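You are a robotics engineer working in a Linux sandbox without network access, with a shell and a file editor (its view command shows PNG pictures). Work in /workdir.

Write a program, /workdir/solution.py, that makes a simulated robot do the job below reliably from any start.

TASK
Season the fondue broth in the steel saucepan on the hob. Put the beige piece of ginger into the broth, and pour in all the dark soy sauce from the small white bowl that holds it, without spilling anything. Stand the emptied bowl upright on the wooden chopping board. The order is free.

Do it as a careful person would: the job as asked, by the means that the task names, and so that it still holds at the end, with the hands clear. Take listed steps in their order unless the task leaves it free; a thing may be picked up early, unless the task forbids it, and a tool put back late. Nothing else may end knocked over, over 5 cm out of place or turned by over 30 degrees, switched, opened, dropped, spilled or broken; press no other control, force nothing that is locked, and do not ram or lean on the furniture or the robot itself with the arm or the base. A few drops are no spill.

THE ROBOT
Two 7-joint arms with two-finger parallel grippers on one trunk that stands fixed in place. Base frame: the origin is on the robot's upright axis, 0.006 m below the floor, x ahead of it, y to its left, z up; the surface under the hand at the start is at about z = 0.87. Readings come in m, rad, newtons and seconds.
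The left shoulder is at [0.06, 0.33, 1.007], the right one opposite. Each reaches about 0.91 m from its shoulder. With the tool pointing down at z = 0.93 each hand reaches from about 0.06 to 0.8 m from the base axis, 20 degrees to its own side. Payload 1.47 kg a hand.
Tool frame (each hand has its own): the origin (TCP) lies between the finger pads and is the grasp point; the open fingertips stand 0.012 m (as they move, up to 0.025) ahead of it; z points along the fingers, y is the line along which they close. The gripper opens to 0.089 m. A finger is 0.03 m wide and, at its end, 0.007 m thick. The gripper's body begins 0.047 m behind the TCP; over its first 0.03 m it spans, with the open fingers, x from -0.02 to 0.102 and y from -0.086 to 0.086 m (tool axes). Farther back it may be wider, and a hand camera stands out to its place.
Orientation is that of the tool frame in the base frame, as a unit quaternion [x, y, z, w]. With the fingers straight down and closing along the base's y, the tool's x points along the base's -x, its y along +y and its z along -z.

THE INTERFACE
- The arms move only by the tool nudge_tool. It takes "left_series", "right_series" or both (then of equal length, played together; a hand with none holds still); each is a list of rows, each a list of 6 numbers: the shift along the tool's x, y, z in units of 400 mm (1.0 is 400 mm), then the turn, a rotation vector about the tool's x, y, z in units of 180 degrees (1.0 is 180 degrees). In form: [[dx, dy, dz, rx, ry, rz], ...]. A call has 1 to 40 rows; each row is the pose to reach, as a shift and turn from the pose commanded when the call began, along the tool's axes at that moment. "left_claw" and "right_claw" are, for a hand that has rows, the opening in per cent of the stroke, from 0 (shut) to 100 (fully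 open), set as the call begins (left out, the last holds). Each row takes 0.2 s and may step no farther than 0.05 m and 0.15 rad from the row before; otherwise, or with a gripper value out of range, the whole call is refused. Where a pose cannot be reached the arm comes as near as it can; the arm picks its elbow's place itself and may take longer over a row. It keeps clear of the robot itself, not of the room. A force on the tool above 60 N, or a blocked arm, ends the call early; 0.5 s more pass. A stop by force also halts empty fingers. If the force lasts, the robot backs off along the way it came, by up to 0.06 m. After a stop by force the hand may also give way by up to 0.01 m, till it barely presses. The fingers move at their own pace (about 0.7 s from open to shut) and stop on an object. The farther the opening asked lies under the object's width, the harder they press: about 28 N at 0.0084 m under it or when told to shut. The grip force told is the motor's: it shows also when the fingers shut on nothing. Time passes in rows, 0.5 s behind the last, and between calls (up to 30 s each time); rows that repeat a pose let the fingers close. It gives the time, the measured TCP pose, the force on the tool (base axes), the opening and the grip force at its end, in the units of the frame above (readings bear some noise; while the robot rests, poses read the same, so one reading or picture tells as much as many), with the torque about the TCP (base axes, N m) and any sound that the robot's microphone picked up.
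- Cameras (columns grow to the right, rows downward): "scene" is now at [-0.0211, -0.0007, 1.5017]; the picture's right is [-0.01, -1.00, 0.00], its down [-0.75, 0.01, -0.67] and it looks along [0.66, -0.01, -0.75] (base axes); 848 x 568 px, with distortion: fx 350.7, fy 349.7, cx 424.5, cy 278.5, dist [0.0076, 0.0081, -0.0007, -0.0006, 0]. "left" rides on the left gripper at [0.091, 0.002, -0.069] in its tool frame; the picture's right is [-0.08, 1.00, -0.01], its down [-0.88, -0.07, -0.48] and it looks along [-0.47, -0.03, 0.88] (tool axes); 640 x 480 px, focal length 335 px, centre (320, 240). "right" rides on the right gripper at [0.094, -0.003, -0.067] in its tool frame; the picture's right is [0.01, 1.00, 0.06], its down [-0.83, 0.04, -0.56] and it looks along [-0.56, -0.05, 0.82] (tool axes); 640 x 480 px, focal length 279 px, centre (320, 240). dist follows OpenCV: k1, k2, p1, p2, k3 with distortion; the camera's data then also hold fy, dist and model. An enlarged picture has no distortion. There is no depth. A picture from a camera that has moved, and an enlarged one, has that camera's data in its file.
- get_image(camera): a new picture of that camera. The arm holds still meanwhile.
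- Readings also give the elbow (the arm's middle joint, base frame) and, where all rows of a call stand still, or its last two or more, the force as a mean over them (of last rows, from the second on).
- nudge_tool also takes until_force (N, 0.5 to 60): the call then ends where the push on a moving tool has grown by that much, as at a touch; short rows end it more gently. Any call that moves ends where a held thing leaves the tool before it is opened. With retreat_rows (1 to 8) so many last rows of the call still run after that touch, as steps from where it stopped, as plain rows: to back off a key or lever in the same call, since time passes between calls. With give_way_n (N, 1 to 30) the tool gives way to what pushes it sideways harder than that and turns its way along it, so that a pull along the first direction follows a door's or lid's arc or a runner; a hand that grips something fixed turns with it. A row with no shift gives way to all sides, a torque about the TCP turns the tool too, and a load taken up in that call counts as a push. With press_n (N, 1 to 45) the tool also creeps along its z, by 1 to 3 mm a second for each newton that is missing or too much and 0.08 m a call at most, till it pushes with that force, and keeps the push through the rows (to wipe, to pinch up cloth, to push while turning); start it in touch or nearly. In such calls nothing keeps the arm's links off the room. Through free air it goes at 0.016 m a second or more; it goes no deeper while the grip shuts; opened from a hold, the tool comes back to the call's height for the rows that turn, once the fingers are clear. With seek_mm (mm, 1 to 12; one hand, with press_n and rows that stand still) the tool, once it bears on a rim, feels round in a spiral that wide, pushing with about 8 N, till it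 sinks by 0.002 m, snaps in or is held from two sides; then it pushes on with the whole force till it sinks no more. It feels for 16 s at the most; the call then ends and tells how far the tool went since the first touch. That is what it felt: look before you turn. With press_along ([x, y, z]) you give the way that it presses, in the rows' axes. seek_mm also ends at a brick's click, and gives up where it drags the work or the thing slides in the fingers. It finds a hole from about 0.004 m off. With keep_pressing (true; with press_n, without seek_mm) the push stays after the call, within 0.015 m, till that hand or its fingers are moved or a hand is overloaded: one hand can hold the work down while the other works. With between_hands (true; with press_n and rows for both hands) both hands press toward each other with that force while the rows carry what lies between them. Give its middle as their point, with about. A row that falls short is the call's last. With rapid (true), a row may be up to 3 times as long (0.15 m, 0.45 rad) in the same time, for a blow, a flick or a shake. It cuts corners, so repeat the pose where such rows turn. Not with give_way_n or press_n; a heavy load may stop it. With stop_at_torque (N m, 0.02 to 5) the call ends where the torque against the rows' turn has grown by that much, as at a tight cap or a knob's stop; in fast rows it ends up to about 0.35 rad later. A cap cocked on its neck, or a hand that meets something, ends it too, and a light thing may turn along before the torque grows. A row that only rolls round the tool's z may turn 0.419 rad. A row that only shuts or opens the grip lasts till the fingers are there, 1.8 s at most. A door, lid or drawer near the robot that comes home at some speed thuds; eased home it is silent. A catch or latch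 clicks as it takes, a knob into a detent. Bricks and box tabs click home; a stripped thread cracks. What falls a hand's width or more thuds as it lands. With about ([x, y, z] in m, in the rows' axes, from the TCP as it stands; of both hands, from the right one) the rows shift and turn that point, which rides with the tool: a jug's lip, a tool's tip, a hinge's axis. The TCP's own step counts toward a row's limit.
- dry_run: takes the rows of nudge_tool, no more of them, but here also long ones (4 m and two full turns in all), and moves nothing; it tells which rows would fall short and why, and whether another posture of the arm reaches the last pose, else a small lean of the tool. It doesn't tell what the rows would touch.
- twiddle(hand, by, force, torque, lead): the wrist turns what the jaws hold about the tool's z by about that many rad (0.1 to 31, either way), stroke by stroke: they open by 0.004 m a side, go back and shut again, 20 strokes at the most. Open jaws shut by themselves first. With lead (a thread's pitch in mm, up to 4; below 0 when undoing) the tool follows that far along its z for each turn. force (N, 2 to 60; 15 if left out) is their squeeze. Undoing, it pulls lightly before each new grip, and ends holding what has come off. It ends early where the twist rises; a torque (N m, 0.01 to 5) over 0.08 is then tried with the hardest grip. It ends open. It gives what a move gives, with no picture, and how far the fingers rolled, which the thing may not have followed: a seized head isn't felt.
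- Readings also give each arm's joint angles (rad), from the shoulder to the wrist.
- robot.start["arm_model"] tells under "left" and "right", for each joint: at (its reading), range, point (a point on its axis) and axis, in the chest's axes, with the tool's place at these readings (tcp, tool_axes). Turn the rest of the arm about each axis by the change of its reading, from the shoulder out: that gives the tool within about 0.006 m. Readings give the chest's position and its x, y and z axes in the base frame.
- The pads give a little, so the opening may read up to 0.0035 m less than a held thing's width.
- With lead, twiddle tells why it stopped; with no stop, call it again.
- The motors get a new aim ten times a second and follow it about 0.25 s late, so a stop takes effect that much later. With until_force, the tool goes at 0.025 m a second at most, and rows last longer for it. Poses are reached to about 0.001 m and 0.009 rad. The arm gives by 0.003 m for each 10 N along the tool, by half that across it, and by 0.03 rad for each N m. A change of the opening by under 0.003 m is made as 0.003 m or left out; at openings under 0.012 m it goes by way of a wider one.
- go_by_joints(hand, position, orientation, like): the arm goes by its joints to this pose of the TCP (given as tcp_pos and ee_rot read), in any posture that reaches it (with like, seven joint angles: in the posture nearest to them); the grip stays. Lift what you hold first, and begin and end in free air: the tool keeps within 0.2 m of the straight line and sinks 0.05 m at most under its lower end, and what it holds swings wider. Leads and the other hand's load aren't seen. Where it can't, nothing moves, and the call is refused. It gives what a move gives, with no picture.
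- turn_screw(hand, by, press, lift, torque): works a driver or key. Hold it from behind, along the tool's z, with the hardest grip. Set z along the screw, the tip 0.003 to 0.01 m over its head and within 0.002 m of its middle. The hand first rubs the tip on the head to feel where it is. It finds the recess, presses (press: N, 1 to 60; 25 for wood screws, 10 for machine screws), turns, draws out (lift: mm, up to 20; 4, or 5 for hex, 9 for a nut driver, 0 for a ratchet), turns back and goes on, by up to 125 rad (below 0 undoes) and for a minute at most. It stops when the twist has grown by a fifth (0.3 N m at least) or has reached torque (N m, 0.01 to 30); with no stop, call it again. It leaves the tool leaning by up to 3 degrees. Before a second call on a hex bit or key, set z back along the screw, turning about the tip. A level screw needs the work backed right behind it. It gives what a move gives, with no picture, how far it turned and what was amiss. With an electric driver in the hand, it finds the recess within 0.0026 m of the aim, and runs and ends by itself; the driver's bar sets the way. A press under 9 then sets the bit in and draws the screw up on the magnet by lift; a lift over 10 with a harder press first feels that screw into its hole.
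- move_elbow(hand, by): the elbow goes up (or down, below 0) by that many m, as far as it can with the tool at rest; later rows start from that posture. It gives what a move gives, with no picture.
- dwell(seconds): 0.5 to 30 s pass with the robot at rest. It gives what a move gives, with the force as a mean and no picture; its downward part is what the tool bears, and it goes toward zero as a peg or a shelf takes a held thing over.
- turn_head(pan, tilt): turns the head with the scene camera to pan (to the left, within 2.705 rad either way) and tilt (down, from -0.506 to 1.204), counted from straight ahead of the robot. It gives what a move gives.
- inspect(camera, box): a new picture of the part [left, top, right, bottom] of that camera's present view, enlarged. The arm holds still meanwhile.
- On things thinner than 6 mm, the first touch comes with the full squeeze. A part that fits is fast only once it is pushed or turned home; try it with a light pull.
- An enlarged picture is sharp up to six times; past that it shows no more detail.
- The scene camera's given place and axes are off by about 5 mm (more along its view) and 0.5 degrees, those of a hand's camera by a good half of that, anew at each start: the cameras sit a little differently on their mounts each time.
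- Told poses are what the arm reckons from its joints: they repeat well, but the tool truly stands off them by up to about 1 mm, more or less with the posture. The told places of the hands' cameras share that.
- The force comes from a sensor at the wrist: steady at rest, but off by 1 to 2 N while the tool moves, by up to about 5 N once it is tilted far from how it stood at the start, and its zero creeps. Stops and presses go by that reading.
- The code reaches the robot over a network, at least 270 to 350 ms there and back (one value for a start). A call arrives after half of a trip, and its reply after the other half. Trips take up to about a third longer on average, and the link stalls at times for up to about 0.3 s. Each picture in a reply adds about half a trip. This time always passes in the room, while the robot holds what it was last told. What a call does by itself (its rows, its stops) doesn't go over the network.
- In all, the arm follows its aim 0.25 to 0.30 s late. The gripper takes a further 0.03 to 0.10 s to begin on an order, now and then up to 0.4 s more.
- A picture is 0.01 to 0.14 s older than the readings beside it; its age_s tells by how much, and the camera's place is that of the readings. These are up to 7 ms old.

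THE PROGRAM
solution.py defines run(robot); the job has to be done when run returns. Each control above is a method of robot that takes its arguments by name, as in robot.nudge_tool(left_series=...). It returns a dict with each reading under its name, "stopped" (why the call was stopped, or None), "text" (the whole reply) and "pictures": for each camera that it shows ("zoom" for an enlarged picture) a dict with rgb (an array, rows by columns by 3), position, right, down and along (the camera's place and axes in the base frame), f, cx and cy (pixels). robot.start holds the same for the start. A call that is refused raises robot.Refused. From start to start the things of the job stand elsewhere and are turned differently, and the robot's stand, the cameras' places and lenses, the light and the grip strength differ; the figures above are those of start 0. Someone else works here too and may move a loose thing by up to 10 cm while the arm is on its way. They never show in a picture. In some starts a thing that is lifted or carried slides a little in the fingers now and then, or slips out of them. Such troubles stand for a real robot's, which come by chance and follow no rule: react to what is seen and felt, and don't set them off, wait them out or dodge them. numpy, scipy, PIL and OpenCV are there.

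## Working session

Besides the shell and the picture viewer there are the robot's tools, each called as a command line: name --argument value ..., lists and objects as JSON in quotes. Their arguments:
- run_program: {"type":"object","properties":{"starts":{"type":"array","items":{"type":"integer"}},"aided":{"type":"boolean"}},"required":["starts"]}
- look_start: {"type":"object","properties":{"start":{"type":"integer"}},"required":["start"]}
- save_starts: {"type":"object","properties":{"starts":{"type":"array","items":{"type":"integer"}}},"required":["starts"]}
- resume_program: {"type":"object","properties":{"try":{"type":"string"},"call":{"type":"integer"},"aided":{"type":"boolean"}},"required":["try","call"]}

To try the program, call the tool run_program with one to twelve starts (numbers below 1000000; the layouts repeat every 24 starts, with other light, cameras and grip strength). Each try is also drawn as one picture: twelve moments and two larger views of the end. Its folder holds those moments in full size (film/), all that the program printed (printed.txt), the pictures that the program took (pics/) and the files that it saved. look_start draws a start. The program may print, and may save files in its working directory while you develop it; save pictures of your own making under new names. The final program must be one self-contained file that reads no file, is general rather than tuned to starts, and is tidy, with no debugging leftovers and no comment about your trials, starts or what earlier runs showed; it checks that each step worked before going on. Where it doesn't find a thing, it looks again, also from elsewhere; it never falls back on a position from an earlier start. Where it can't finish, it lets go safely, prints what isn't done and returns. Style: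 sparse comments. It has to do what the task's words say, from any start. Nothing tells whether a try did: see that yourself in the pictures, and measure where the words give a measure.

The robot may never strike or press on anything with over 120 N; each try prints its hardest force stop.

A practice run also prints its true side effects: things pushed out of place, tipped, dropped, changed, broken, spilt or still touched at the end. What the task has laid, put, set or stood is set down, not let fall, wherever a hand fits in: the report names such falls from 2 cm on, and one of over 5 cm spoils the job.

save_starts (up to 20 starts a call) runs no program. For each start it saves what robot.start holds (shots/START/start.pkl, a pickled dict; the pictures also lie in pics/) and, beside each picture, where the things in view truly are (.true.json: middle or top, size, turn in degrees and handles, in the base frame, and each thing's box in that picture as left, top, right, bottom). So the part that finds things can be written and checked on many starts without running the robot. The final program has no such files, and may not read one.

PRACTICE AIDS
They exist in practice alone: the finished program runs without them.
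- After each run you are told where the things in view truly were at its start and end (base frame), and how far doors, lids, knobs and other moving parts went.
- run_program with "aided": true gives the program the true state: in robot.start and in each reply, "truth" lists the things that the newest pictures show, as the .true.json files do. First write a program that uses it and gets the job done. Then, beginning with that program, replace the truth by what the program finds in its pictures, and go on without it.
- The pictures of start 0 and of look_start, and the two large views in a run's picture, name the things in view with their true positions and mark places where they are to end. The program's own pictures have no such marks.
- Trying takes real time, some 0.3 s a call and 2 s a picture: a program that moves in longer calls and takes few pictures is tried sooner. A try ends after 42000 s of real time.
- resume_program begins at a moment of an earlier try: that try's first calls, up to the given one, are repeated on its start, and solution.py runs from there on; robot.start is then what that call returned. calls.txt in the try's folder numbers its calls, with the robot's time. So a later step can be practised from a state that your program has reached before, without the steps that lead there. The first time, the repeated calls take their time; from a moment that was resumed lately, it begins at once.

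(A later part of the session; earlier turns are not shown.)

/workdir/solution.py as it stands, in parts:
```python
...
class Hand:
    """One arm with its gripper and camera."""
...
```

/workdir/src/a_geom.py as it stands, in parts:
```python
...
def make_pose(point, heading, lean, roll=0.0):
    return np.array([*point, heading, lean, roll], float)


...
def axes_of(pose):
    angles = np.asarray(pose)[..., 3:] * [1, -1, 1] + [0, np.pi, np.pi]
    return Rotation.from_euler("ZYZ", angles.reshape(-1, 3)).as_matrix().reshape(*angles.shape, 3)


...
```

```bash
cd /workdir && for d in runs/009*; do echo $d $(grep '^  move' $d/log.txt | sed -E 's/.* w ([0-9.]+) .*/\1/' | awk '$1<0.08{printf "%.1f ", $1*1000} $1>=0.08{printf "| "}' | sed -E 's/(\| )+/| /g' | tr ' ' '\n' | uniq | tr '\n' ' '); done; grep -h '^like' runs/009*/log.txt | cut -c6-9 | tr '\n' ' '; grep -h '^floating' runs/009*/log.txt | cut -c10-16 | tr '\n' ' '; echo; grep -h '^in hand' runs/009*/log.txt; grep '^way' runs/009*/log.txt | sed -E 's/runs.009_start//; s/.log.txt:way//; s/ +/ /g' | cut -c1-150
```

```text
runs/009_start48 | 65.9 65.5 | 62.8 31.5 30.4 30.0 44.7 |
runs/009_start50 | 63.7 54.8 | 64.8 64.5 64.0 63.2 | 54.8 |
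runs/009_start51 | 65.1 | 58.8 30.9 45.6 |
runs/009_start52 | 65.5 | 66.8 | 68.1 45.2 60.3 |
runs/009_start55 | 63.6 63.2 62.8 62.0 | 58.8 34.4 49.6 |
runs/009_start57 | 63.5 | 54.7 30.8 46.0 |
runs/009_start58 | 66.0 65.6 65.2 | 72.1 47.6 0.0 72.1 | 56.8 31.2 30.8 45.6 |
runs/009_start62 | 68.0 67.5 66.4 65.9 64.8 | 56.8 32.3 31.2 46.1 |
runs/009_start67 | 65.2 | 50.7 | 58.0 31.6 46.8 |
runs/009_start68 | 66.8 58.0 | 66.0 | 60.1 35.6 34.8 49.9 |
runs/009_start70 | 64.8 58.1 | 73.1 68.9 69.3 64.0 63.3 56.0 | 56.0 30.4 44.8 |
runs/009_start71 | 65.9 56.0 | 65.5 56.0 | 65.5 65.2 | 58.7 |
0.95 0.90 0.33 0.31 0.74 0.68 0.82 0.95 0.68 0.68 0.83 0.78 0.66 0.00078 0.00087 0.00073 0.00082 0.00075 0.00081 0.00088 0.00080 0.00081 0.00074 
in hand [ 0.002  0.    -0.003 -0.03 ] 0.74002635 0.0
in hand [ 0.003  0.    -0.002  0.098] 0.7279683 0.0
in hand [ 0.003  0.    -0.003 -0.03 ] 0.60922825 0.0
in hand [ 0.003  0.    -0.003 -0.037] 0.76553345 0.0
in hand [ 0.003  0.    -0.003  0.007] 0.70390457 0.0
in hand [ 0.002  0.    -0.003 -0.06 ] 0.8059143 0.0
in hand [ 0.002  0.    -0.008  0.165] 0.8001331 0.0
in hand [ 0.003  0.    -0.001  0.098] 0.67277336 0.0
in hand [ 0.003  0.    -0.005  0.03 ] 0.86802495 0.0
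in hand [ 0.002  0.    -0.002  0.06 ] 0.84954715 0.0
in hand [ 0.001  0.    -0.001  0.045] 0.82268775 0.0
48 0.27908 [ 0.67 0.165 1.027 0.26 0.95 -0. ] [0.698 0.153 1.026 0.26 0.951 2.594]
48 0.09969038670822034 [0.691 0.152 1.033 0.652 0.63 0. ] [0.691 0.152 0.975 0.652 0.63 0. ]
50 0.225 [ 0.557 0.025 0.99 0.597 0.95 -0. ] [0.586 0.023 0.991 0.597 0.951 2.594]
51 0.225 [ 0.58 0.14 1.01 -0.377 0.8 -0. ] [ 0.595 0.115 1.024 -0.377 1.081 2.641]
51 0.00648 [ 0.601 0.117 1.013 -0.375 0.18 0. ] [ 0.601 0.117 0.95 -0.375 0.18 0. ]
52 0.225 [ 0.603 0.174 1.015 -0.305 1.05 -0. ] [ 0.62 0.15 1.001 -0.305 0.866 2.552]
52 0.04577999999999999 [0.613 0.134 1.008 0.698 0.33 0. ] [0.613 0.134 0.951 0.698 0.33 0. ]
55 0.225 [ 0.601 0.164 0.988 -0.322 0.95 -0. ] [ 0.618 0.14 0.987 -0.322 0.951 2.594]
55 0.03377999999999999 [0.614 0.135 0.995 0.698 0.33 0. ] [0.614 0.135 0.93 0.698 0.33 0. ]
57 0.225 [ 0.579 0.15 0.996 -0.36 0.8 -0. ] [ 0.595 0.126 1.012 -0.36 1.081 2.641]
57 0.021779999999999994 [0.6 0.127 1. 0.703 0.33 0. ] [0.6 0.127 0.939 0.703 0.33 0. ]
58 0.22777100837009417 [ 0.756 -0.17 1.019 0.206 1.05 -0. ] [ 0.783 -0.183 1.009 0.206 0.866 2.552]
58 0.04608 [ 0.795 -0.18 1.02 0.201 0.48 0. ] [ 0.795 -0.18 0.959 0.201 0.48 0. ]
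62 0.225 [ 0.614 0.028 1.035 0.55 0.95 -0. ] [0.644 0.025 1.037 0.55 0.951 2.594]
62 0.021779999999999994 [0.647 0.032 1.043 0.552 0.33 0. ] [0.647 0.032 0.983 0.552 0.33 0. ]
67 0.225 [ 0.739 -0.189 1. 0.184 0.95 -0. ] [ 0.765 -0.202 0.999 0.184 0.951 2.594]
67 0.20971108246030265 [ 0.743 -0.181 1.003 -0.643 0.93 0. ] [ 0.743 -0.181 0.947 -0.643 0.93 0. ]
68 0.225 [ 0.545 0.171 1.025 0.78 0.95 -0. ] [0.575 0.175 1.023 0.78 0.951 2.594]
68 0.03472372450646161 [0.571 0.176 1.026 0.78 0.33 0. ] [0.571 0.176 0.97 0.78 0.33 0. ]
70 0.225 [ 0.594 0. 1.016 0.53 0.65 -0. ] [ 0.622 -0.003 1.047 0.53 1.213 2.672]
70 0.00648 [0.629 0.002 1.019 0.529 0.18 0. ] [0.629 0.002 0.966 0.529 0.18 0. ]
71 0.225 [ 0.598 0.077 1.012 0.626 0.95 -0. ] [0.628 0.076 1.013 0.626 0.951 2.594]
```

```bash
cd /workdir && cat > old/exp1.py <<'E'

def run(robot):
    h = Hand(robot_with_model(robot), 'right') if False else None
    def show(tag, s):
        print(tag, s['time'], s['right_tcp_pos'], s['right_joint angles'], [l[:300] for l in s['text'].split('\n') if not l.startswith(('left', 'right_', 'chest', 'head', 'time'))])
    s = robot.start; show('start', s)
    R = Rotation.from_quat(s['right_ee_rot']).as_matrix()
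    rows = [[*(np.array([-0.3, 0, 1]) * 0.02 * k @ R / 0.4), 0, 0, 0] for k in range(1, 11)]
    print(robot.dry_run(right_series=rows)['text'][:400])
    s = robot.nudge_tool(right_series=rows); show('rise', s)
    pose = make_pose([0.36, -0.25, 1.3], 0, 0.42)
    try:
        s = robot.go_by_joints(hand='right', position=pose[:3].tolist(), like=[0.3, -0.6, 0, 2.0, 0, 1.2, 0.3], orientation=Rotation.from_matrix(axes_of(pose)).as_quat().tolist()); show('joints', s)
    except robot.Refused as e:
        print('refused', e)
E
sed -i '/robot_with_model/d' old/exp1.py; cat src/a_geom.py old/exp1.py > solution.py
```

```text
(no output)
```

resume_program --try "009_start50" --call 97

```text
start 50: the program ran to its end; ended at 233 s after 3 calls; force stops 0; side effects: none; picture: runs/010_start50/film.png
truly, at the start (base frame, m): ginger piece middle [0.636, -0.221, 0.867], turned -98.0 degrees; saucepan middle [0.504, 0.048, 0.89], turned 170.0 degrees; small sauce bowl middle [0.737, -0.166, 0.874], turned -90.0 degrees; chopping board top [0.632, -0.307, 0.857], turned -98.0 degrees; tea towel middle [0.323, -0.312, 0.839], its own corners [[0.212, -0.454, 0.837], [0.217, -0.454, 0.839], [0.216, -0.447, 0.84], [0.216, -0.443, 0.842]], 26% lying open; three zone key middle [0.291, 0.073, 0.841], slid to -0.0 (shut 0.0, open 0.001); four zone key middle [0.29, 0.033, 0.841], slid to -0.0 (shut 0.0, open 0.001); two zone key middle [0.292, 0.113, 0.841], slid to -0.0 (shut 0.0, open 0.001); one zone key middle [0.294, 0.153, 0.841], slid to -0.0 (shut 0.0, open 0.001); spring onion middle [0.53, -0.222, 0.864], turned -98.0 degrees; plus key middle [0.295, 0.215, 0.841], slid to -0.0 (shut 0.0, open 0.001); teaspoon middle [0.604, -0.145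, 0.864], turned -18.0 degrees; minus key middle [0.296, 0.255, 0.841], slid to -0.0 (shut 0.0, open 0.001); spring onion middle [0.566, -0.247, 0.864], turned -98.0 degrees; spring onion leaf middle [0.57, -0.343, 0.861], turned to -0.0 degrees (shut -70.0, open 70.0); power key middle [0.297, 0.295, 0.841], slid to -0.0 (shut 0.0, open 0.001)
truly, at the end (base frame, m): ginger piece middle [0.636, -0.221, 0.867], turned -98.0 degrees; saucepan middle [0.504, 0.048, 0.89], turned 170.0 degrees; small sauce bowl middle [0.713, -0.195, 0.874], turned -142.0 degrees; chopping board top [0.632, -0.307, 0.857], turned -98.0 degrees; ladle middle [0.42, 0.484, 0.88], turned 0.0 degrees
truly, parts that move: three zone key slides from 0 (shut) to 1 (open) mm: -0 at the start, -0 to -0 on the way, -0 at the end; four zone key slides from 0 (shut) to 1 (open) mm: -0 at the start, -0 to -0 on the way, -0 at the end; two zone key slides from 0 (shut) to 1 (open) mm: -0 at the start, -0 to -0 on the way, -0 at the end; one zone key slides from 0 (shut) to 1 (open) mm: -0 at the start, -0 to -0 on the way, -0 at the end; plus key slides from 0 (shut) to 1 (open) mm: -0 at the start, -0 to -0 on the way, -0 at the end; minus key slides from 0 (shut) to 1 (open) mm: -0 at the start, -0 to -0 on the way, -0 at the end; spring onion leaf turns from -70 (shut) to 70 (open) degrees: -0 at the start, -0 to -0 on the way, -0 at the end; power key slides from 0 (shut) to 1 (open) mm: -0 at the start, -0 to -0 on the way, -0 at the end
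start 223.4 [0.5809, -0.2328, 0.9831] [-0.52, 1.29, 1.887, 1.335, 1.765, -1.655, -3.06] ['right hand out of reach, approached as far as the arm can: row 9 (row 9: joint 6, 7 at its end (1 is at the shoulder); short by 0.009 m and 0.122 rad)', "right joints allow a turn about the tool's z of: [6.283, 0.0]"]
right hand would fall short: row 3, 4, 5, 6, 7, 8, 9, 10 (row 3: joint 6, 7 at its end (1 is at the shoulder); short by 0.021 m and 0.0 rad; another posture of the arm reaches the last pose)
rise 225.2 [0.5674, -0.232, 1.0226] [-0.532, 1.175, 1.864, 1.302, 1.876, -1.656, -3.065] ['right hand out of reach, approached as far as the arm can: row 3 (row 3: joint 6, 7 at its end (1 is at the shoulder); short by 0.021 m and 0.0 rad)', "right joints allow a turn about the tool's z of: [6.283, 0.0]"]
joints 232.7 [0.3594, -0.2509, 1.3] [0.222, -0.628, 0.07, 1.74, -0.073, 1.627, 0.269] []
```

```bash
cd /workdir && ls && wc -l src/* && cat build.sh && cat src/a_geom.py src/b1_view.py
```

```text
__pycache__
build.sh
dev
old
pics
runs
shots
solution.py
src
start0
  151 src/a_geom.py
  161 src/b1_view.py
  214 src/b2_find.py
  208 src/c_plan.py
  386 src/d_job.py
   24 src/z_debug.py
 1144 total
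#!/bin/sh
cd /workdir && cat src/a_geom.py src/b1_view.py src/b2_find.py src/c_plan.py src/d_job.py src/z_debug.py > solution.py && python -m py_compile solution.py && wc -l solution.py
"""Put the ginger into the broth, pour the soy sauce in, stand the bowl on the board.

A pose is (x, y, z, heading, lean, roll): the fingers lean from straight down toward
the heading, and at roll 0 the hand camera is on top.
"""
from itertools import cycle, product
from types import SimpleNamespace as Thing

import cv2
import numpy as np
from scipy import ndimage, optimize
from scipy.spatial import cKDTree
from scipy.spatial.transform import Rotation

SIDE = {"left": 1, "right": -1}
STROKE = 0.089
BOWL_RADIUS = 0.033
PAN_LIP = 0.0055
OUT_OF_REACH = 20
UP = np.array([0.0, 0.0, 1.0])
BETWEEN_ARMS = np.array([0.45, 0.0])
POUR, STAND, GINGER = "pour in the soy sauce", "stand the bowl on the board", "put the ginger into the broth"


class Trouble(Exception):
    """A step did not work."""


# ---------------------------------------------------------------- poses and arm model

def make_pose(point, heading, lean, roll=0.0):
    return np.array([*point, heading, lean, roll], float)


def shifted(pose, shift):
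    return pose + np.r_[shift, 0, 0, 0]


def axes_of(pose):
    angles = np.asarray(pose)[..., 3:] * [1, -1, 1] + [0, np.pi, np.pi]
    return Rotation.from_euler("ZYZ", angles.reshape(-1, 3)).as_matrix().reshape(*angles.shape, 3)


def level(angle):
    return np.stack([np.cos(angle), np.sin(angle), np.zeros_like(angle)], -1)


def circle(count):
    return level(np.arange(count) * 2 * np.pi / count)


def apart(points, centre):
    """Distance seen from above."""
    return np.linalg.norm(np.asarray(points)[..., :2] - centre[:2], axis=-1)


def resample(path, step, turn):
    """Poses along a path of waypoints, at most step (m) and turn (rad) apart, easing in and out."""
    path = np.asarray(path)
    legs = np.diff(path, axis=0)
    effort = np.maximum(np.linalg.norm(legs[:, :3], axis=1) / step, np.abs(legs[:, 3:]).sum(1) / turn)
    knots = np.r_[0, np.cumsum(effort + 1e-6)]
    pace = np.convolve(np.ones(int(knots[-1]) + 1), np.ones(4))
    marks = np.cumsum(pace) / pace.sum() * knots[-1]
    return np.stack([np.interp(marks, knots, column) for column in path.T], 1)


def fingertip(width):
    """How far the fingertips stand ahead of the TCP."""
    return np.interp(width, [0.035, 0.05, 0.067, STROKE], [0.025, 0.0235, 0.02, 0.012])


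def hand_spheres(width):
    """The hand as spheres (x, y, z, radius) in the tool frame."""
    tip = fingertip(width)
    knuckle = np.array([0, width / 2 + 0.011, tip - 0.047, 0.014])
    crank = np.array([0, 0.046 + 0.35 * width, -0.035 - 0.37 * width, 0.012])
    half = [(x, width / 2 + 0.006, tip - z, 0.008) for x in (-0.009, 0.009) for z in (0.007, 0.02, 0.033)]
    half += [knuckle, (knuckle + crank) / 2, crank, (0, 0.058, -0.075, 0.012)]
    half += [(0, 0.027, -0.068, 0.028), (0, 0.022, -0.1, 0.032), (0, 0.016, -0.13, 0.036)]
    middle = [(0, 0, -0.068, 0.028), (0, 0, -0.17, 0.048), (0, 0, -0.22, 0.045), (0, 0, -0.27, 0.05),
              (0.094, 0, -0.08, 0.024), (0.06, 0, -0.108, 0.014), (-0.043, 0, -0.1, 0.024)]
    return np.vstack([half, np.multiply(half, [1, -1, 1, 1]), middle])


def placed(spheres, poses):
    """Centres of tool-frame spheres at the poses."""
    return np.asarray(poses)[..., None, :3] + spheres[:, :3] @ np.swapaxes(axes_of(poses), -1, -2)


class Arm:
    """Kinematics of one arm, for many postures at once."""

    def __init__(self, start, hand):
        model = start["arm_model"][hand]
        chest, axes = np.array(start["chest position"]), np.array(start["chest axes"])
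        self.at = np.array(model["at"])
        self.low, self.high = np.array(model["range"]).T
        self.points = chest + np.array(model["point"]) @ axes
        self.axes = np.array(model["axis"]) @ axes
        self.tcp = chest + np.array(model["tcp"]) @ axes
        self.tool = Rotation.from_quat(start[hand + "_ee_rot"]).as_matrix()
        self.shoulder = self.points[0]
        self.span = sum(np.linalg.norm(self.points[3] - self.points[i]) for i in (0, 5))

    def heading_to(self, point):
        return np.arctan2(point[..., 1] - self.shoulder[1], point[..., 0] - self.shoulder[0])

    def forward(self, joints):
        turn, shift = np.tile(np.eye(3), (len(joints), 1, 1)), 0
        points, axes = [], []
        for point, axis, angle in zip(self.points, self.axes, (joints - self.at).T):
            points.append(turn @ point + shift)
            axes.append(turn @ axis)
            turn = turn @ Rotation.from_rotvec(angle[:, None] * axis).as_matrix()
            shift = points[-1] - turn @ point
        return np.stack(points, 1), np.stack(axes, 1), turn @ self.tcp + shift, turn @ self.tool

    def solve(self, poses):
        """Elbow-up joint angles, and the reserve of reach (m; below 0 is out of reach)."""
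        wanted = axes_of(poses)
        heading = self.heading_to(poses[:, :3] - 0.25 * wanted[:, :, 2])
        sense = self.axes[0, 2]
        joints = np.tile([0, 0.2, 0, 2.2, 0, 0, 0], (len(poses), 1))
        joints[:, 0] = sense * heading
        joints[:, 5] = 0.7 - poses[:, 4]
        joints[:, 6] = sense * (poses[:, 5] + heading - poses[:, 3])
        for pull in [0.5] * 15 + [0] * 10:
            points, axes, tcp, tool = self.forward(joints)
            twist = Rotation.from_matrix(wanted @ tool.transpose(0, 2, 1)).as_rotvec()
            error = np.c_[poses[:, :3] - tcp, 0.3 * twist]
            jacobian = np.concatenate([np.cross(axes, tcp[:, None] - points), 0.3 * axes], 2)
            rise = pull * np.cross(axes, points[:, 3:4] - points)[..., 2] * (np.arange(7) < 3)
            rest = error - np.einsum("nj,njk->nk", rise, jacobian)
            gram = jacobian.transpose(0, 2, 1) @ jacobian + 2e-4 * np.eye(6)
            step = rise + (jacobian @ np.linalg.solve(gram, rest[..., None]))[..., 0]
            step /= np.maximum(1, np.abs(step).max(1, keepdims=True) / 0.3)
            joints = np.clip(joints + step, self.low + 0.1, self.high - [0.1, 0.1, 0.1, 0.22, 0.1, 0.1, 0.1])
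        reserve = self.span - np.linalg.norm(points[:, 5] - self.shoulder, axis=1)
        miss = np.linalg.norm(error, axis=1)
        return joints, np.where(miss > 0.001, -miss, reserve)

    def links(self, joints):
        """Centres and radii of spheres that cover the arm."""
        points, axes = self.forward(joints)[:2]
        elbow, wrist, bulge = points[:, 3], points[:, 5], -0.065 * axes[:, 5]
        forearm = elbow - wrist
        centres = [wrist, wrist + bulge, wrist + bulge + 0.18 * forearm, wrist + bulge / 2 + 0.35 * forearm,
                   wrist + 0.5 * forearm, wrist + 0.65 * forearm, wrist + 0.8 * forearm, elbow,
                   0.65 * elbow + 0.35 * self.shoulder]
        return np.stack(centres, 1), np.array([0.05, 0.05, 0.045, 0.06, 0.06, 0.065, 0.075, 0.085, 0.075])


# ---------------------------------------------------------------- pictures

class View:
    """A hand camera's picture, with the hand and its load masked out."""

    def __init__(self, picture, tcp, tool, spheres, mount_error):
        self.rgb = np.ascontiguousarray(picture["rgb"])
        self.tcp, self.tool, self.f = tcp, tool, picture["f"]
        self.eye = picture["position"] + tool @ mount_error
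        axes = np.array([picture["right"], picture["down"], picture["along"]], float)
        lens = np.array([[self.f, 0, picture["cx"] - 0.5], [0, self.f, picture["cy"] - 0.5], [0, 0, 1]])
        self.matrix = lens @ axes
        self.free = np.ones(self.rgb.shape[:2], np.uint8)
        for centre, radius in zip(tcp + spheres[:, :3] @ tool.T, spheres[:, 3]):
            across = np.linalg.svd([centre - self.eye])[2][1:]
            outline = centre + (1.25 * radius + 0.003) * circle(12)[:, :2] @ across
            if ((outline - self.eye) @ axes[2]).min() > 0.01:
                cv2.fillConvexPoly(self.free, self.pixels(outline).astype(np.int32), 0)

    def pixels(self, points):
        rays = (points - self.eye) @ self.matrix.T
        return (rays[..., :2] / np.maximum(rays[..., 2:], 1e-4)).astype(np.float32)

    def sample(self, points):
        """Colours at a 2-D array of points in the room, and whether each is in sight."""
        pixels = self.pixels(points)
        return (cv2.remap(self.rgb, pixels, None, cv2.INTER_LINEAR, borderMode=cv2.BORDER_REPLICATE),
                cv2.remap(self.free, pixels, None, cv2.INTER_NEAREST) > 0)

    def contrast(self, measure, inner, outer, cap):
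        """By how much a colour measure is higher at the inner points than at the outer ones."""
        (first, seen), (second, seen_too) = self.sample(inner), self.sample(outer)
        return np.tanh((measure(first) - measure(second)) / cap), seen & seen_too


def logs(rgb):
    return np.log(np.asarray(rgb, np.float32) + 8)


def whiteness(rgb):
    return logs(rgb.min(-1))


def warmth(rgb):
    return logs(rgb[..., 0]) - logs(rgb[..., 2])


def maximise(score, guess, reach, step):
    """Coarse-to-fine grid search; score rates many parameter sets at once."""
    best, reach, step = (np.array(values, float) for values in (guess, reach, step))
    for _ in range(4):
        counts = np.round(reach / step).astype(int)
        trials = best + step * np.array(list(product(*(range(-n, n + 1) for n in counts))))
        scores = np.concatenate([score(part) for part in np.array_split(trials, len(trials) // 4000 + 1)])
        best, reach, step = trials[scores.argmax()], np.minimum(reach, step), step / 2
    return best, scores.max()


def mount_error(views, width):
    """How far the camera sits off its told place, from the outline of the open finger pads."""
    tip, run = fingertip(width), np.linspace(0, 1, 10)[:, None]
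    inside, outside = width / 2, width / 2 + 0.007
    edges = [((-0.016, inside, tip - 0.002), (-0.016, inside, tip - 0.03), (-1, -1, 0)),
             ((-0.014, inside, tip), (0.014, inside, tip), (0, -1, 1)),
             ((0.016, inside + 0.001, tip), (0.016, outside - 0.001, tip), (1, 0, 1)),
             ((0.016, outside, tip - 0.001), (0.016, outside, tip - 0.011), (1, 1, 0))]
    points = np.vstack([a + run * np.subtract(b, a) for a, b, _ in edges])
    outward = 0.0004 * np.repeat([edge[2] for edge in edges], len(run), axis=0)
    points, outward = (np.vstack([half, half * [1, -1, 1]]) for half in (points, outward))

    def score(errors):
        sides = [points + sign * outward - errors[:, None] for sign in (1, -1)]
        steps = [view.contrast(whiteness, *(view.tcp + side @ view.tool.T for side in sides), 0.5)[0] for view in views]
        return np.abs(steps).mean((0, 2))

    return maximise(score, np.zeros(3), [0.012] * 3, [0.0012] * 3)[0]


def pair_cloud(first, second, low, high):
    """Points between two heights, by stereo matching of two views from above."""
    base = second.eye - first.eye
    length = np.linalg.norm(base)
    across = np.cross(base, UP) / np.linalg.norm(np.cross(base, UP))
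    axes = np.array([base / length, across, np.cross(base / length, across)])
    least, most = (int(first.f * length / (first.eye[2] - z)) for z in (low, high))
    count = (most - least) // 16 * 16 + 16
    columns, rows = np.meshgrid(np.arange(-380 - least - count, 380), np.arange(-380, 380))
    rays = np.dstack([columns / first.f, rows / first.f, np.ones(rows.shape)]) @ axes
    (left, left_seen), (right, right_seen) = (view.sample(view.eye + rays) for view in (first, second))
    matcher = cv2.StereoSGBM_create(least, count, 5, P1=200, P2=1600, disp12MaxDiff=1, preFilterCap=31,
                                    uniquenessRatio=8, speckleWindowSize=60, speckleRange=1,
                                    mode=cv2.STEREO_SGBM_MODE_HH)
    disparity = matcher.compute(left, right) / 16
    row, column = np.nonzero(left_seen & (disparity > least) & (disparity < most))
    disparity = disparity[row, column]
    good = right_seen[row, (column - disparity).astype(int)]
    return (first.eye + rays[row, column] * (first.f * length / disparity)[:, None])[good]


def stereo_cloud(pairs, low, high, tolerance):
    """Points on which at least two pairs of views agree."""
    clouds = [pair_cloud(*pair, low, high) for pair in pairs]
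    agreed = []
    for i, cloud in enumerate(clouds):
        others = cKDTree(np.vstack(clouds[:i] + clouds[i + 1:]), balanced_tree=False)
        agreed.append(cloud[np.isfinite(others.query(cloud, [3], distance_upper_bound=tolerance)[0][:, 0])])
    return np.vstack(agreed)


class Sheet:
    """A square grid seen from above; rows run along x, columns along y."""

    def __init__(self, centre, reach, cell):
        self.cell, self.size = cell, int(2 * reach / cell) + 1
        self.corner = np.array(centre[:2]) - reach
        self.xy = self.corner + cell * np.moveaxis(np.indices((self.size, self.size)), 0, -1)

    def at(self, z):
        return np.dstack([self.xy, np.broadcast_to(z, self.xy.shape[:2])])

    def heights(self, cloud, share=0.5):
        """For each cell, the height under which that share of its points lie; nan without points."""
        cells = np.round((cloud[:, :2] - self.corner) / self.cell).astype(int)
        inside = ((cells >= 0) & (cells < self.size)).all(1)
        keys, z = cells[inside] @ [self.size, 1], cloud[inside, 2]
        order = np.lexsort([z, keys])
        keys, first, count = np.unique(keys[order], return_index=True, return_counts=True)
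        heights = np.full(self.size ** 2, np.nan)
        heights[keys] = np.where(count > 1, z[order][first + (share * (count - 1)).astype(int)], np.nan)
        return heights.reshape(self.size, self.size)

    def radii(self, reach):
        """Distances from the middle of a filter kernel."""
        steps = self.cell * np.arange(-int(reach / self.cell), int(reach / self.cell) + 1)
        return np.hypot(*np.meshgrid(steps, steps))

    def ring_mean(self, values, inner, outer):
        ring = (self.radii(outer) >= inner) & (self.radii(outer) <= outer)
        return cv2.filter2D(values.astype(np.float32), -1, ring / ring.sum())

    def colours(self, views, z):
        """Median colour over the views at these heights, and where there is one."""
        colours, seen = (np.array(part) for part in zip(*(view.sample(self.at(z)) for view in views)))
        ordered = np.sort(np.where(seen[..., None], colours, 255), axis=0)
        middle = np.maximum(seen.sum(0) - 1, 0)[None, ..., None] // 2
        return np.take_along_axis(ordered, middle, 0)[0], seen.any(0)


class Relief(Sheet):
    """Heights and colours of what some views show."""

    def __init__(self, views, cloud, centre, reach, cell):
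        super().__init__(centre, reach, cell)
        heights = self.heights(cloud)
        distance, nearest = ndimage.distance_transform_edt(np.isnan(heights), cell, return_indices=True)
        self.views, self.z = views, heights[tuple(nearest)]
        self.rgb, seen = self.colours(views, self.z)
        self.known = seen & (distance < 0.006)
        self.tops = self.at(self.heights(cloud, 0.75))[np.isfinite(heights)]
```

```bash
cd /workdir && cat src/b2_find.py
```

```text
# ---------------------------------------------------------------- finding things

def usual_height(heights, band=0.004):
    """The most common height."""
    heights = np.sort(heights)
    ends = np.searchsorted(heights, heights + band)
    first = np.argmax(ends - np.arange(len(heights)))
    return np.median(heights[first:ends[first]])


def blobs(mask):
    labels, count = ndimage.label(mask)
    sizes = np.bincount(labels.ravel())[1:]
    return (labels == i + 1 for i in np.argsort(-sizes))


def distinct(things):
    """The likeliest first, without second sightings."""
    things = sorted(things, key=lambda thing: thing.rank)
    return [thing for i, thing in enumerate(things) if all(apart(thing.centre, seen.centre) > 0.02 for seen in things[:i])]


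def fit_ring(views, guess, reach, step, rate):
    """The level circle (x, y, z, radius) that rates best in all the views."""
    spokes = circle(48)

    def score(rings):
        total, count = 0, 0
        for view in views:
            values, seen = rate(view, rings[:, None, :3] + rings[:, None, 3:] * spokes, spokes)
            total, count = total + (values * seen).sum(1), count + seen.sum(1)
        return total / np.maximum(count, 0.3 * len(spokes) * len(views))

    return maximise(score, guess, reach, [step] * 4)


def find_board(relief):
    """The largest flat, wood-coloured thing on the counter."""
    counter = usual_height(relief.z[relief.known & (relief.xy[..., 0] > 0.35)])
    warm = warmth(relief.rgb)
    warm -= np.median(warm[relief.known & (np.abs(relief.z - counter) < 0.004)])
    wood = (warm > 0.25) & (relief.rgb[..., 0] > 0.95 * relief.rgb[..., 1]) & (np.abs(relief.z - counter - 0.022) < 0.016)
    for blob in blobs(ndimage.binary_opening(ndimage.binary_closing(wood & relief.known), iterations=2)):
        middle, size, angle = cv2.minAreaRect(relief.xy[blob].astype(np.float32))
        if min(size) > 0.15:
            return Thing(centre=np.r_[middle, usual_height(relief.z[blob])], half=np.array(size) / 2,
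                         axes=level(np.radians([angle, angle + 90]))[:, :2], counter=counter)
    return None


def board_margin(board, points):
    """How far inside the board's edges the points are."""
    return (board.half - np.abs((points[..., :2] - board.centre[:2]) @ board.axes.T)).min(-1)


def support(board, points, slack=0.004):
    """Height of the surface under the points."""
    return np.where(board_margin(board, points) > -slack, board.centre[2], board.counter)


def rate_pan_rim(view, points, spokes):
    """The rim is a narrow band of bright steel."""
    outer, seen = view.contrast(whiteness, points, points + 0.005 * spokes, 0.7)
    inner, seen_too = view.contrast(whiteness, points, points - 0.005 * spokes, 0.7)
    return (outer + inner) / 2, seen & seen_too


def measure_pan(views, guess, reach):
    """Rim and broth level of the pan near a guess (x, y, z, radius); None if it isn't there."""
    rim, quality = fit_ring(views, guess, reach, 0.003, rate_pan_rim)

    def rate_broth(view, points, spokes):
        values, seen = view.contrast(warmth, points - 0.0015 * spokes, points + 0.0015 * spokes, 0.5)
        crossing = points + (view.eye - points) * (rim[2] - points[..., 2:]) / (view.eye[2] - points[..., 2:])
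        return values, seen & (apart(crossing, rim) < rim[3] - 0.008)

    broth = fit_ring(views, rim - [0, 0, 0.04, PAN_LIP], [0, 0, 0.026, 0], 0.002, rate_broth)[0]
    log('pan', rim, quality, broth)
    return Thing(centre=rim[:3], radius=rim[3], broth=broth[2]) if quality > 0.25 else None


def find_pan(relief, counter):
    """A raised ring with brown broth in it."""
    raised = relief.known & (np.abs(relief.z - counter - 0.1) < 0.04)
    warm = warmth(relief.colours(relief.views, counter + 0.06)[0])
    score = (relief.ring_mean(raised, 0.08, 0.098) - relief.ring_mean(raised, 0.11, 0.125)
             + np.clip(relief.ring_mean(warm - np.median(warm), 0, 0.06), 0, 0.6))
    log('pan score', score.max())
    if score.max() < 1.0:
        return None
    middle = relief.xy.reshape(-1, 2)[score.argmax()]
    top = np.median(relief.z[raised & (np.abs(apart(relief.xy, middle) - 0.09) < 0.01)])
    return measure_pan(relief.views, [*middle, top, 0.09], [0.009] * 4)


def rate_bowl_rim(view, points, spokes):
    """The rim is whiter than what lies around it."""
    pixel = np.linalg.norm(points[0, 0] - view.eye) / view.f
    return view.contrast(whiteness, points - 1.5 * pixel * spokes, points + 1.5 * pixel * spokes, 0.6)


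def sauce_share(view, centre, radius, axes=np.eye(3)):
    """The share of the bowl's opening that shows pooled dark sauce; single drops don't count."""
    sheet = Sheet(np.zeros(2), radius, 0.001)
    colours, seen = view.sample(centre + sheet.at(0) @ axes.T)
    out = apart(sheet.xy, np.zeros(2)) / radius
    wall, middle = seen & (out > 0.75) & (out < 0.97), seen & (out < 0.9)
    if wall.sum() < 100:
        return 0.0
    white = whiteness(colours)
    dark = middle & (white < np.percentile(white[wall], 70) - 1.15)
    return ndimage.binary_opening(dark, sheet.radii(0.004) <= 0.004).sum() / middle.sum()


def find_bowls(sheet, board):
    """Small white rings standing level on the board or the counter, the clearest first."""
    views, guesses = sheet.views, []
    for top in np.array([board.centre[2], board.counter]) + 1.05 * BOWL_RADIUS:
        colours, seen = sheet.colours(views, top)
        white = np.where(seen, whiteness(colours), np.nan)
        rim, around = ([ndimage.shift(white, np.round(size * BOWL_RADIUS * spoke[:2] / sheet.cell), order=0, cval=np.nan)
                        for spoke in circle(24)] for size in (0.88, 1.15))
        score = np.nan_to_num(np.tanh(np.subtract(rim, around) / 0.4)).mean(0)
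        for _ in range(2):
            guesses.append(sheet.at(top).reshape(-1, 3)[score.argmax()])
            score[apart(sheet.xy, guesses[-1]) < 0.04] = -1
    bowls = []
    for guess in guesses:
        rim, quality = fit_ring(views, [*guess, BOWL_RADIUS], [0.006, 0.006, 0.01, 0.002], 0.002, rate_bowl_rim)
        height = rim[2] - support(board, rim)
        if quality > 0.5 and 0.02 < height < 0.052:
            sauce = np.percentile([sauce_share(view, rim[:3], rim[3]) for view in views], 75)
            bowls.append(Thing(centre=rim[:3], radius=rim[3], height=height, sauce=sauce, rank=-quality))
    return distinct(bowls)


def check_bowl(view, bowl):
    rim, quality = fit_ring([view], [*bowl.centre, bowl.radius], [0.016, 0.016, 0.004, 0], 0.001, rate_bowl_rim)
    log('check bowl', rim[:3] - bowl.centre, quality)
    if quality < 0.4 or apart(rim, bowl.centre) > 0.006:
        raise Trouble("the bowl may have moved")


def sauce_in_hand(view, bowl, lean):
    """The sauce share of the held bowl, which may have slid or tilted toward one finger."""
    spokes = circle(64)
    upright = view.tool @ axes_of(make_pose(UP, 0, lean)).T

    def score(trials):
        outward = spokes @ (upright @ Rotation.from_euler("x", trials[:, 3:]).as_matrix()).transpose(0, 2, 1)
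        centres = view.tcp + trials[:, None, :3] @ upright.T
        return rate_bowl_rim(view, centres + bowl.radius * outward, outward)[0].mean(1)

    best, quality = maximise(score, np.zeros(4), [0.018, 0, 0.018, 0.48], [0.001, 1, 0.002, 0.06])
    axes = upright @ Rotation.from_euler("x", best[3]).as_matrix()
    log('in hand', best, quality, sauce_share(view, view.tcp + upright @ best[:3], bowl.radius, axes))
    return sauce_share(view, view.tcp + upright @ best[:3], bowl.radius, axes)


def tint(rgb):
    """Red over green, green over blue and brightness, all as logarithms."""
    return logs(rgb) @ np.array([[1, 0, 0], [-1, 1, 1], [0, -1, 0]])


def find_gingers(relief, board, wood):
    """Thumb-sized lumps that are a little yellower than the wood, the likeliest first."""
    rise = relief.z - support(board, relief.xy)
    redness, yellowness, brightness = np.moveaxis(tint(relief.rgb) - wood, -1, 0)
    beige = (np.abs(redness + 0.06) < 0.11) & (np.abs(yellowness - 0.09) < 0.23) & (brightness > -0.65)
    lump = relief.known & (rise > 0.007) & (rise < 0.05) & beige
    lump = ndimage.binary_opening(ndimage.binary_fill_holes(lump), relief.radii(0.005) <= 0.005)
    gingers = []
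    for blob in blobs(lump):
        area = blob.sum() * relief.cell ** 2
        if area < 3e-4:
            break
        points = relief.at(relief.z)[blob]
        centre, extents = points.mean(0), np.ptp(points @ circle(36).T, axis=0)
        height = np.percentile(rise[blob], 95)
        doubt = np.linalg.norm([np.log(area / 9e-4) / 0.5, (extents.max() - 0.044) / 0.01,
                                min(height - 0.019, 0) / 0.005, (np.median(redness[blob]) + 0.07) / 0.05,
                                (np.median(yellowness[blob]) - 0.05) / 0.09])
        around = relief.known & (np.abs(apart(relief.xy, centre) - 0.035) < 0.01) & (np.abs(rise) < 0.009)
        if doubt < 3 and around.any():
            gingers.append(Thing(centre=centre, points=points, width=extents.min(), doubt=doubt, rechecked=False,
                                 foot=support(board, centre) + usual_height(rise[around]),
                                 rank=doubt + 2 * (board_margin(board, centre) < 0)))
    return distinct(gingers)


def likeness(relief, view, centre):
    """How well a new view shows what the relief has around a place (1 is the same)."""
    colours, seen = view.sample(relief.at(relief.z))
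    patch = ndimage.binary_erosion(seen, iterations=3) & (apart(relief.xy, centre) < 0.03)
    if patch.sum() < 200:
        return 0.0
    old, new = (ndimage.gaussian_filter(green, 1) - ndimage.gaussian_filter(green, 6)
                for green in (logs(relief.rgb[..., 1]), logs(np.where(seen, colours[..., 1], relief.rgb[..., 1]))))
    return np.corrcoef(old[patch], new[patch])[0, 1]


def floating_area(views, pan):
    """Size of the largest pale patch on the broth that all views agree on, unlike glare and steam."""
    sheet = Sheet(pan.centre, pan.radius, 0.0015)
    surface = apart(sheet.xy, pan.centre) < pan.radius - 0.014
    pale = surface.copy()
    for view in views:
        colours, seen = view.sample(sheet.at(pan.broth + 0.004))
        shade = tint(colours)
        redness, _, brightness = np.moveaxis(shade - np.median(shade[surface & seen], axis=0), -1, 0)
        pale &= (brightness > 0.25) & (redness < -0.08)
    return next(blobs(ndimage.binary_opening(pale)), np.zeros(1)).sum() * sheet.cell ** 2
```

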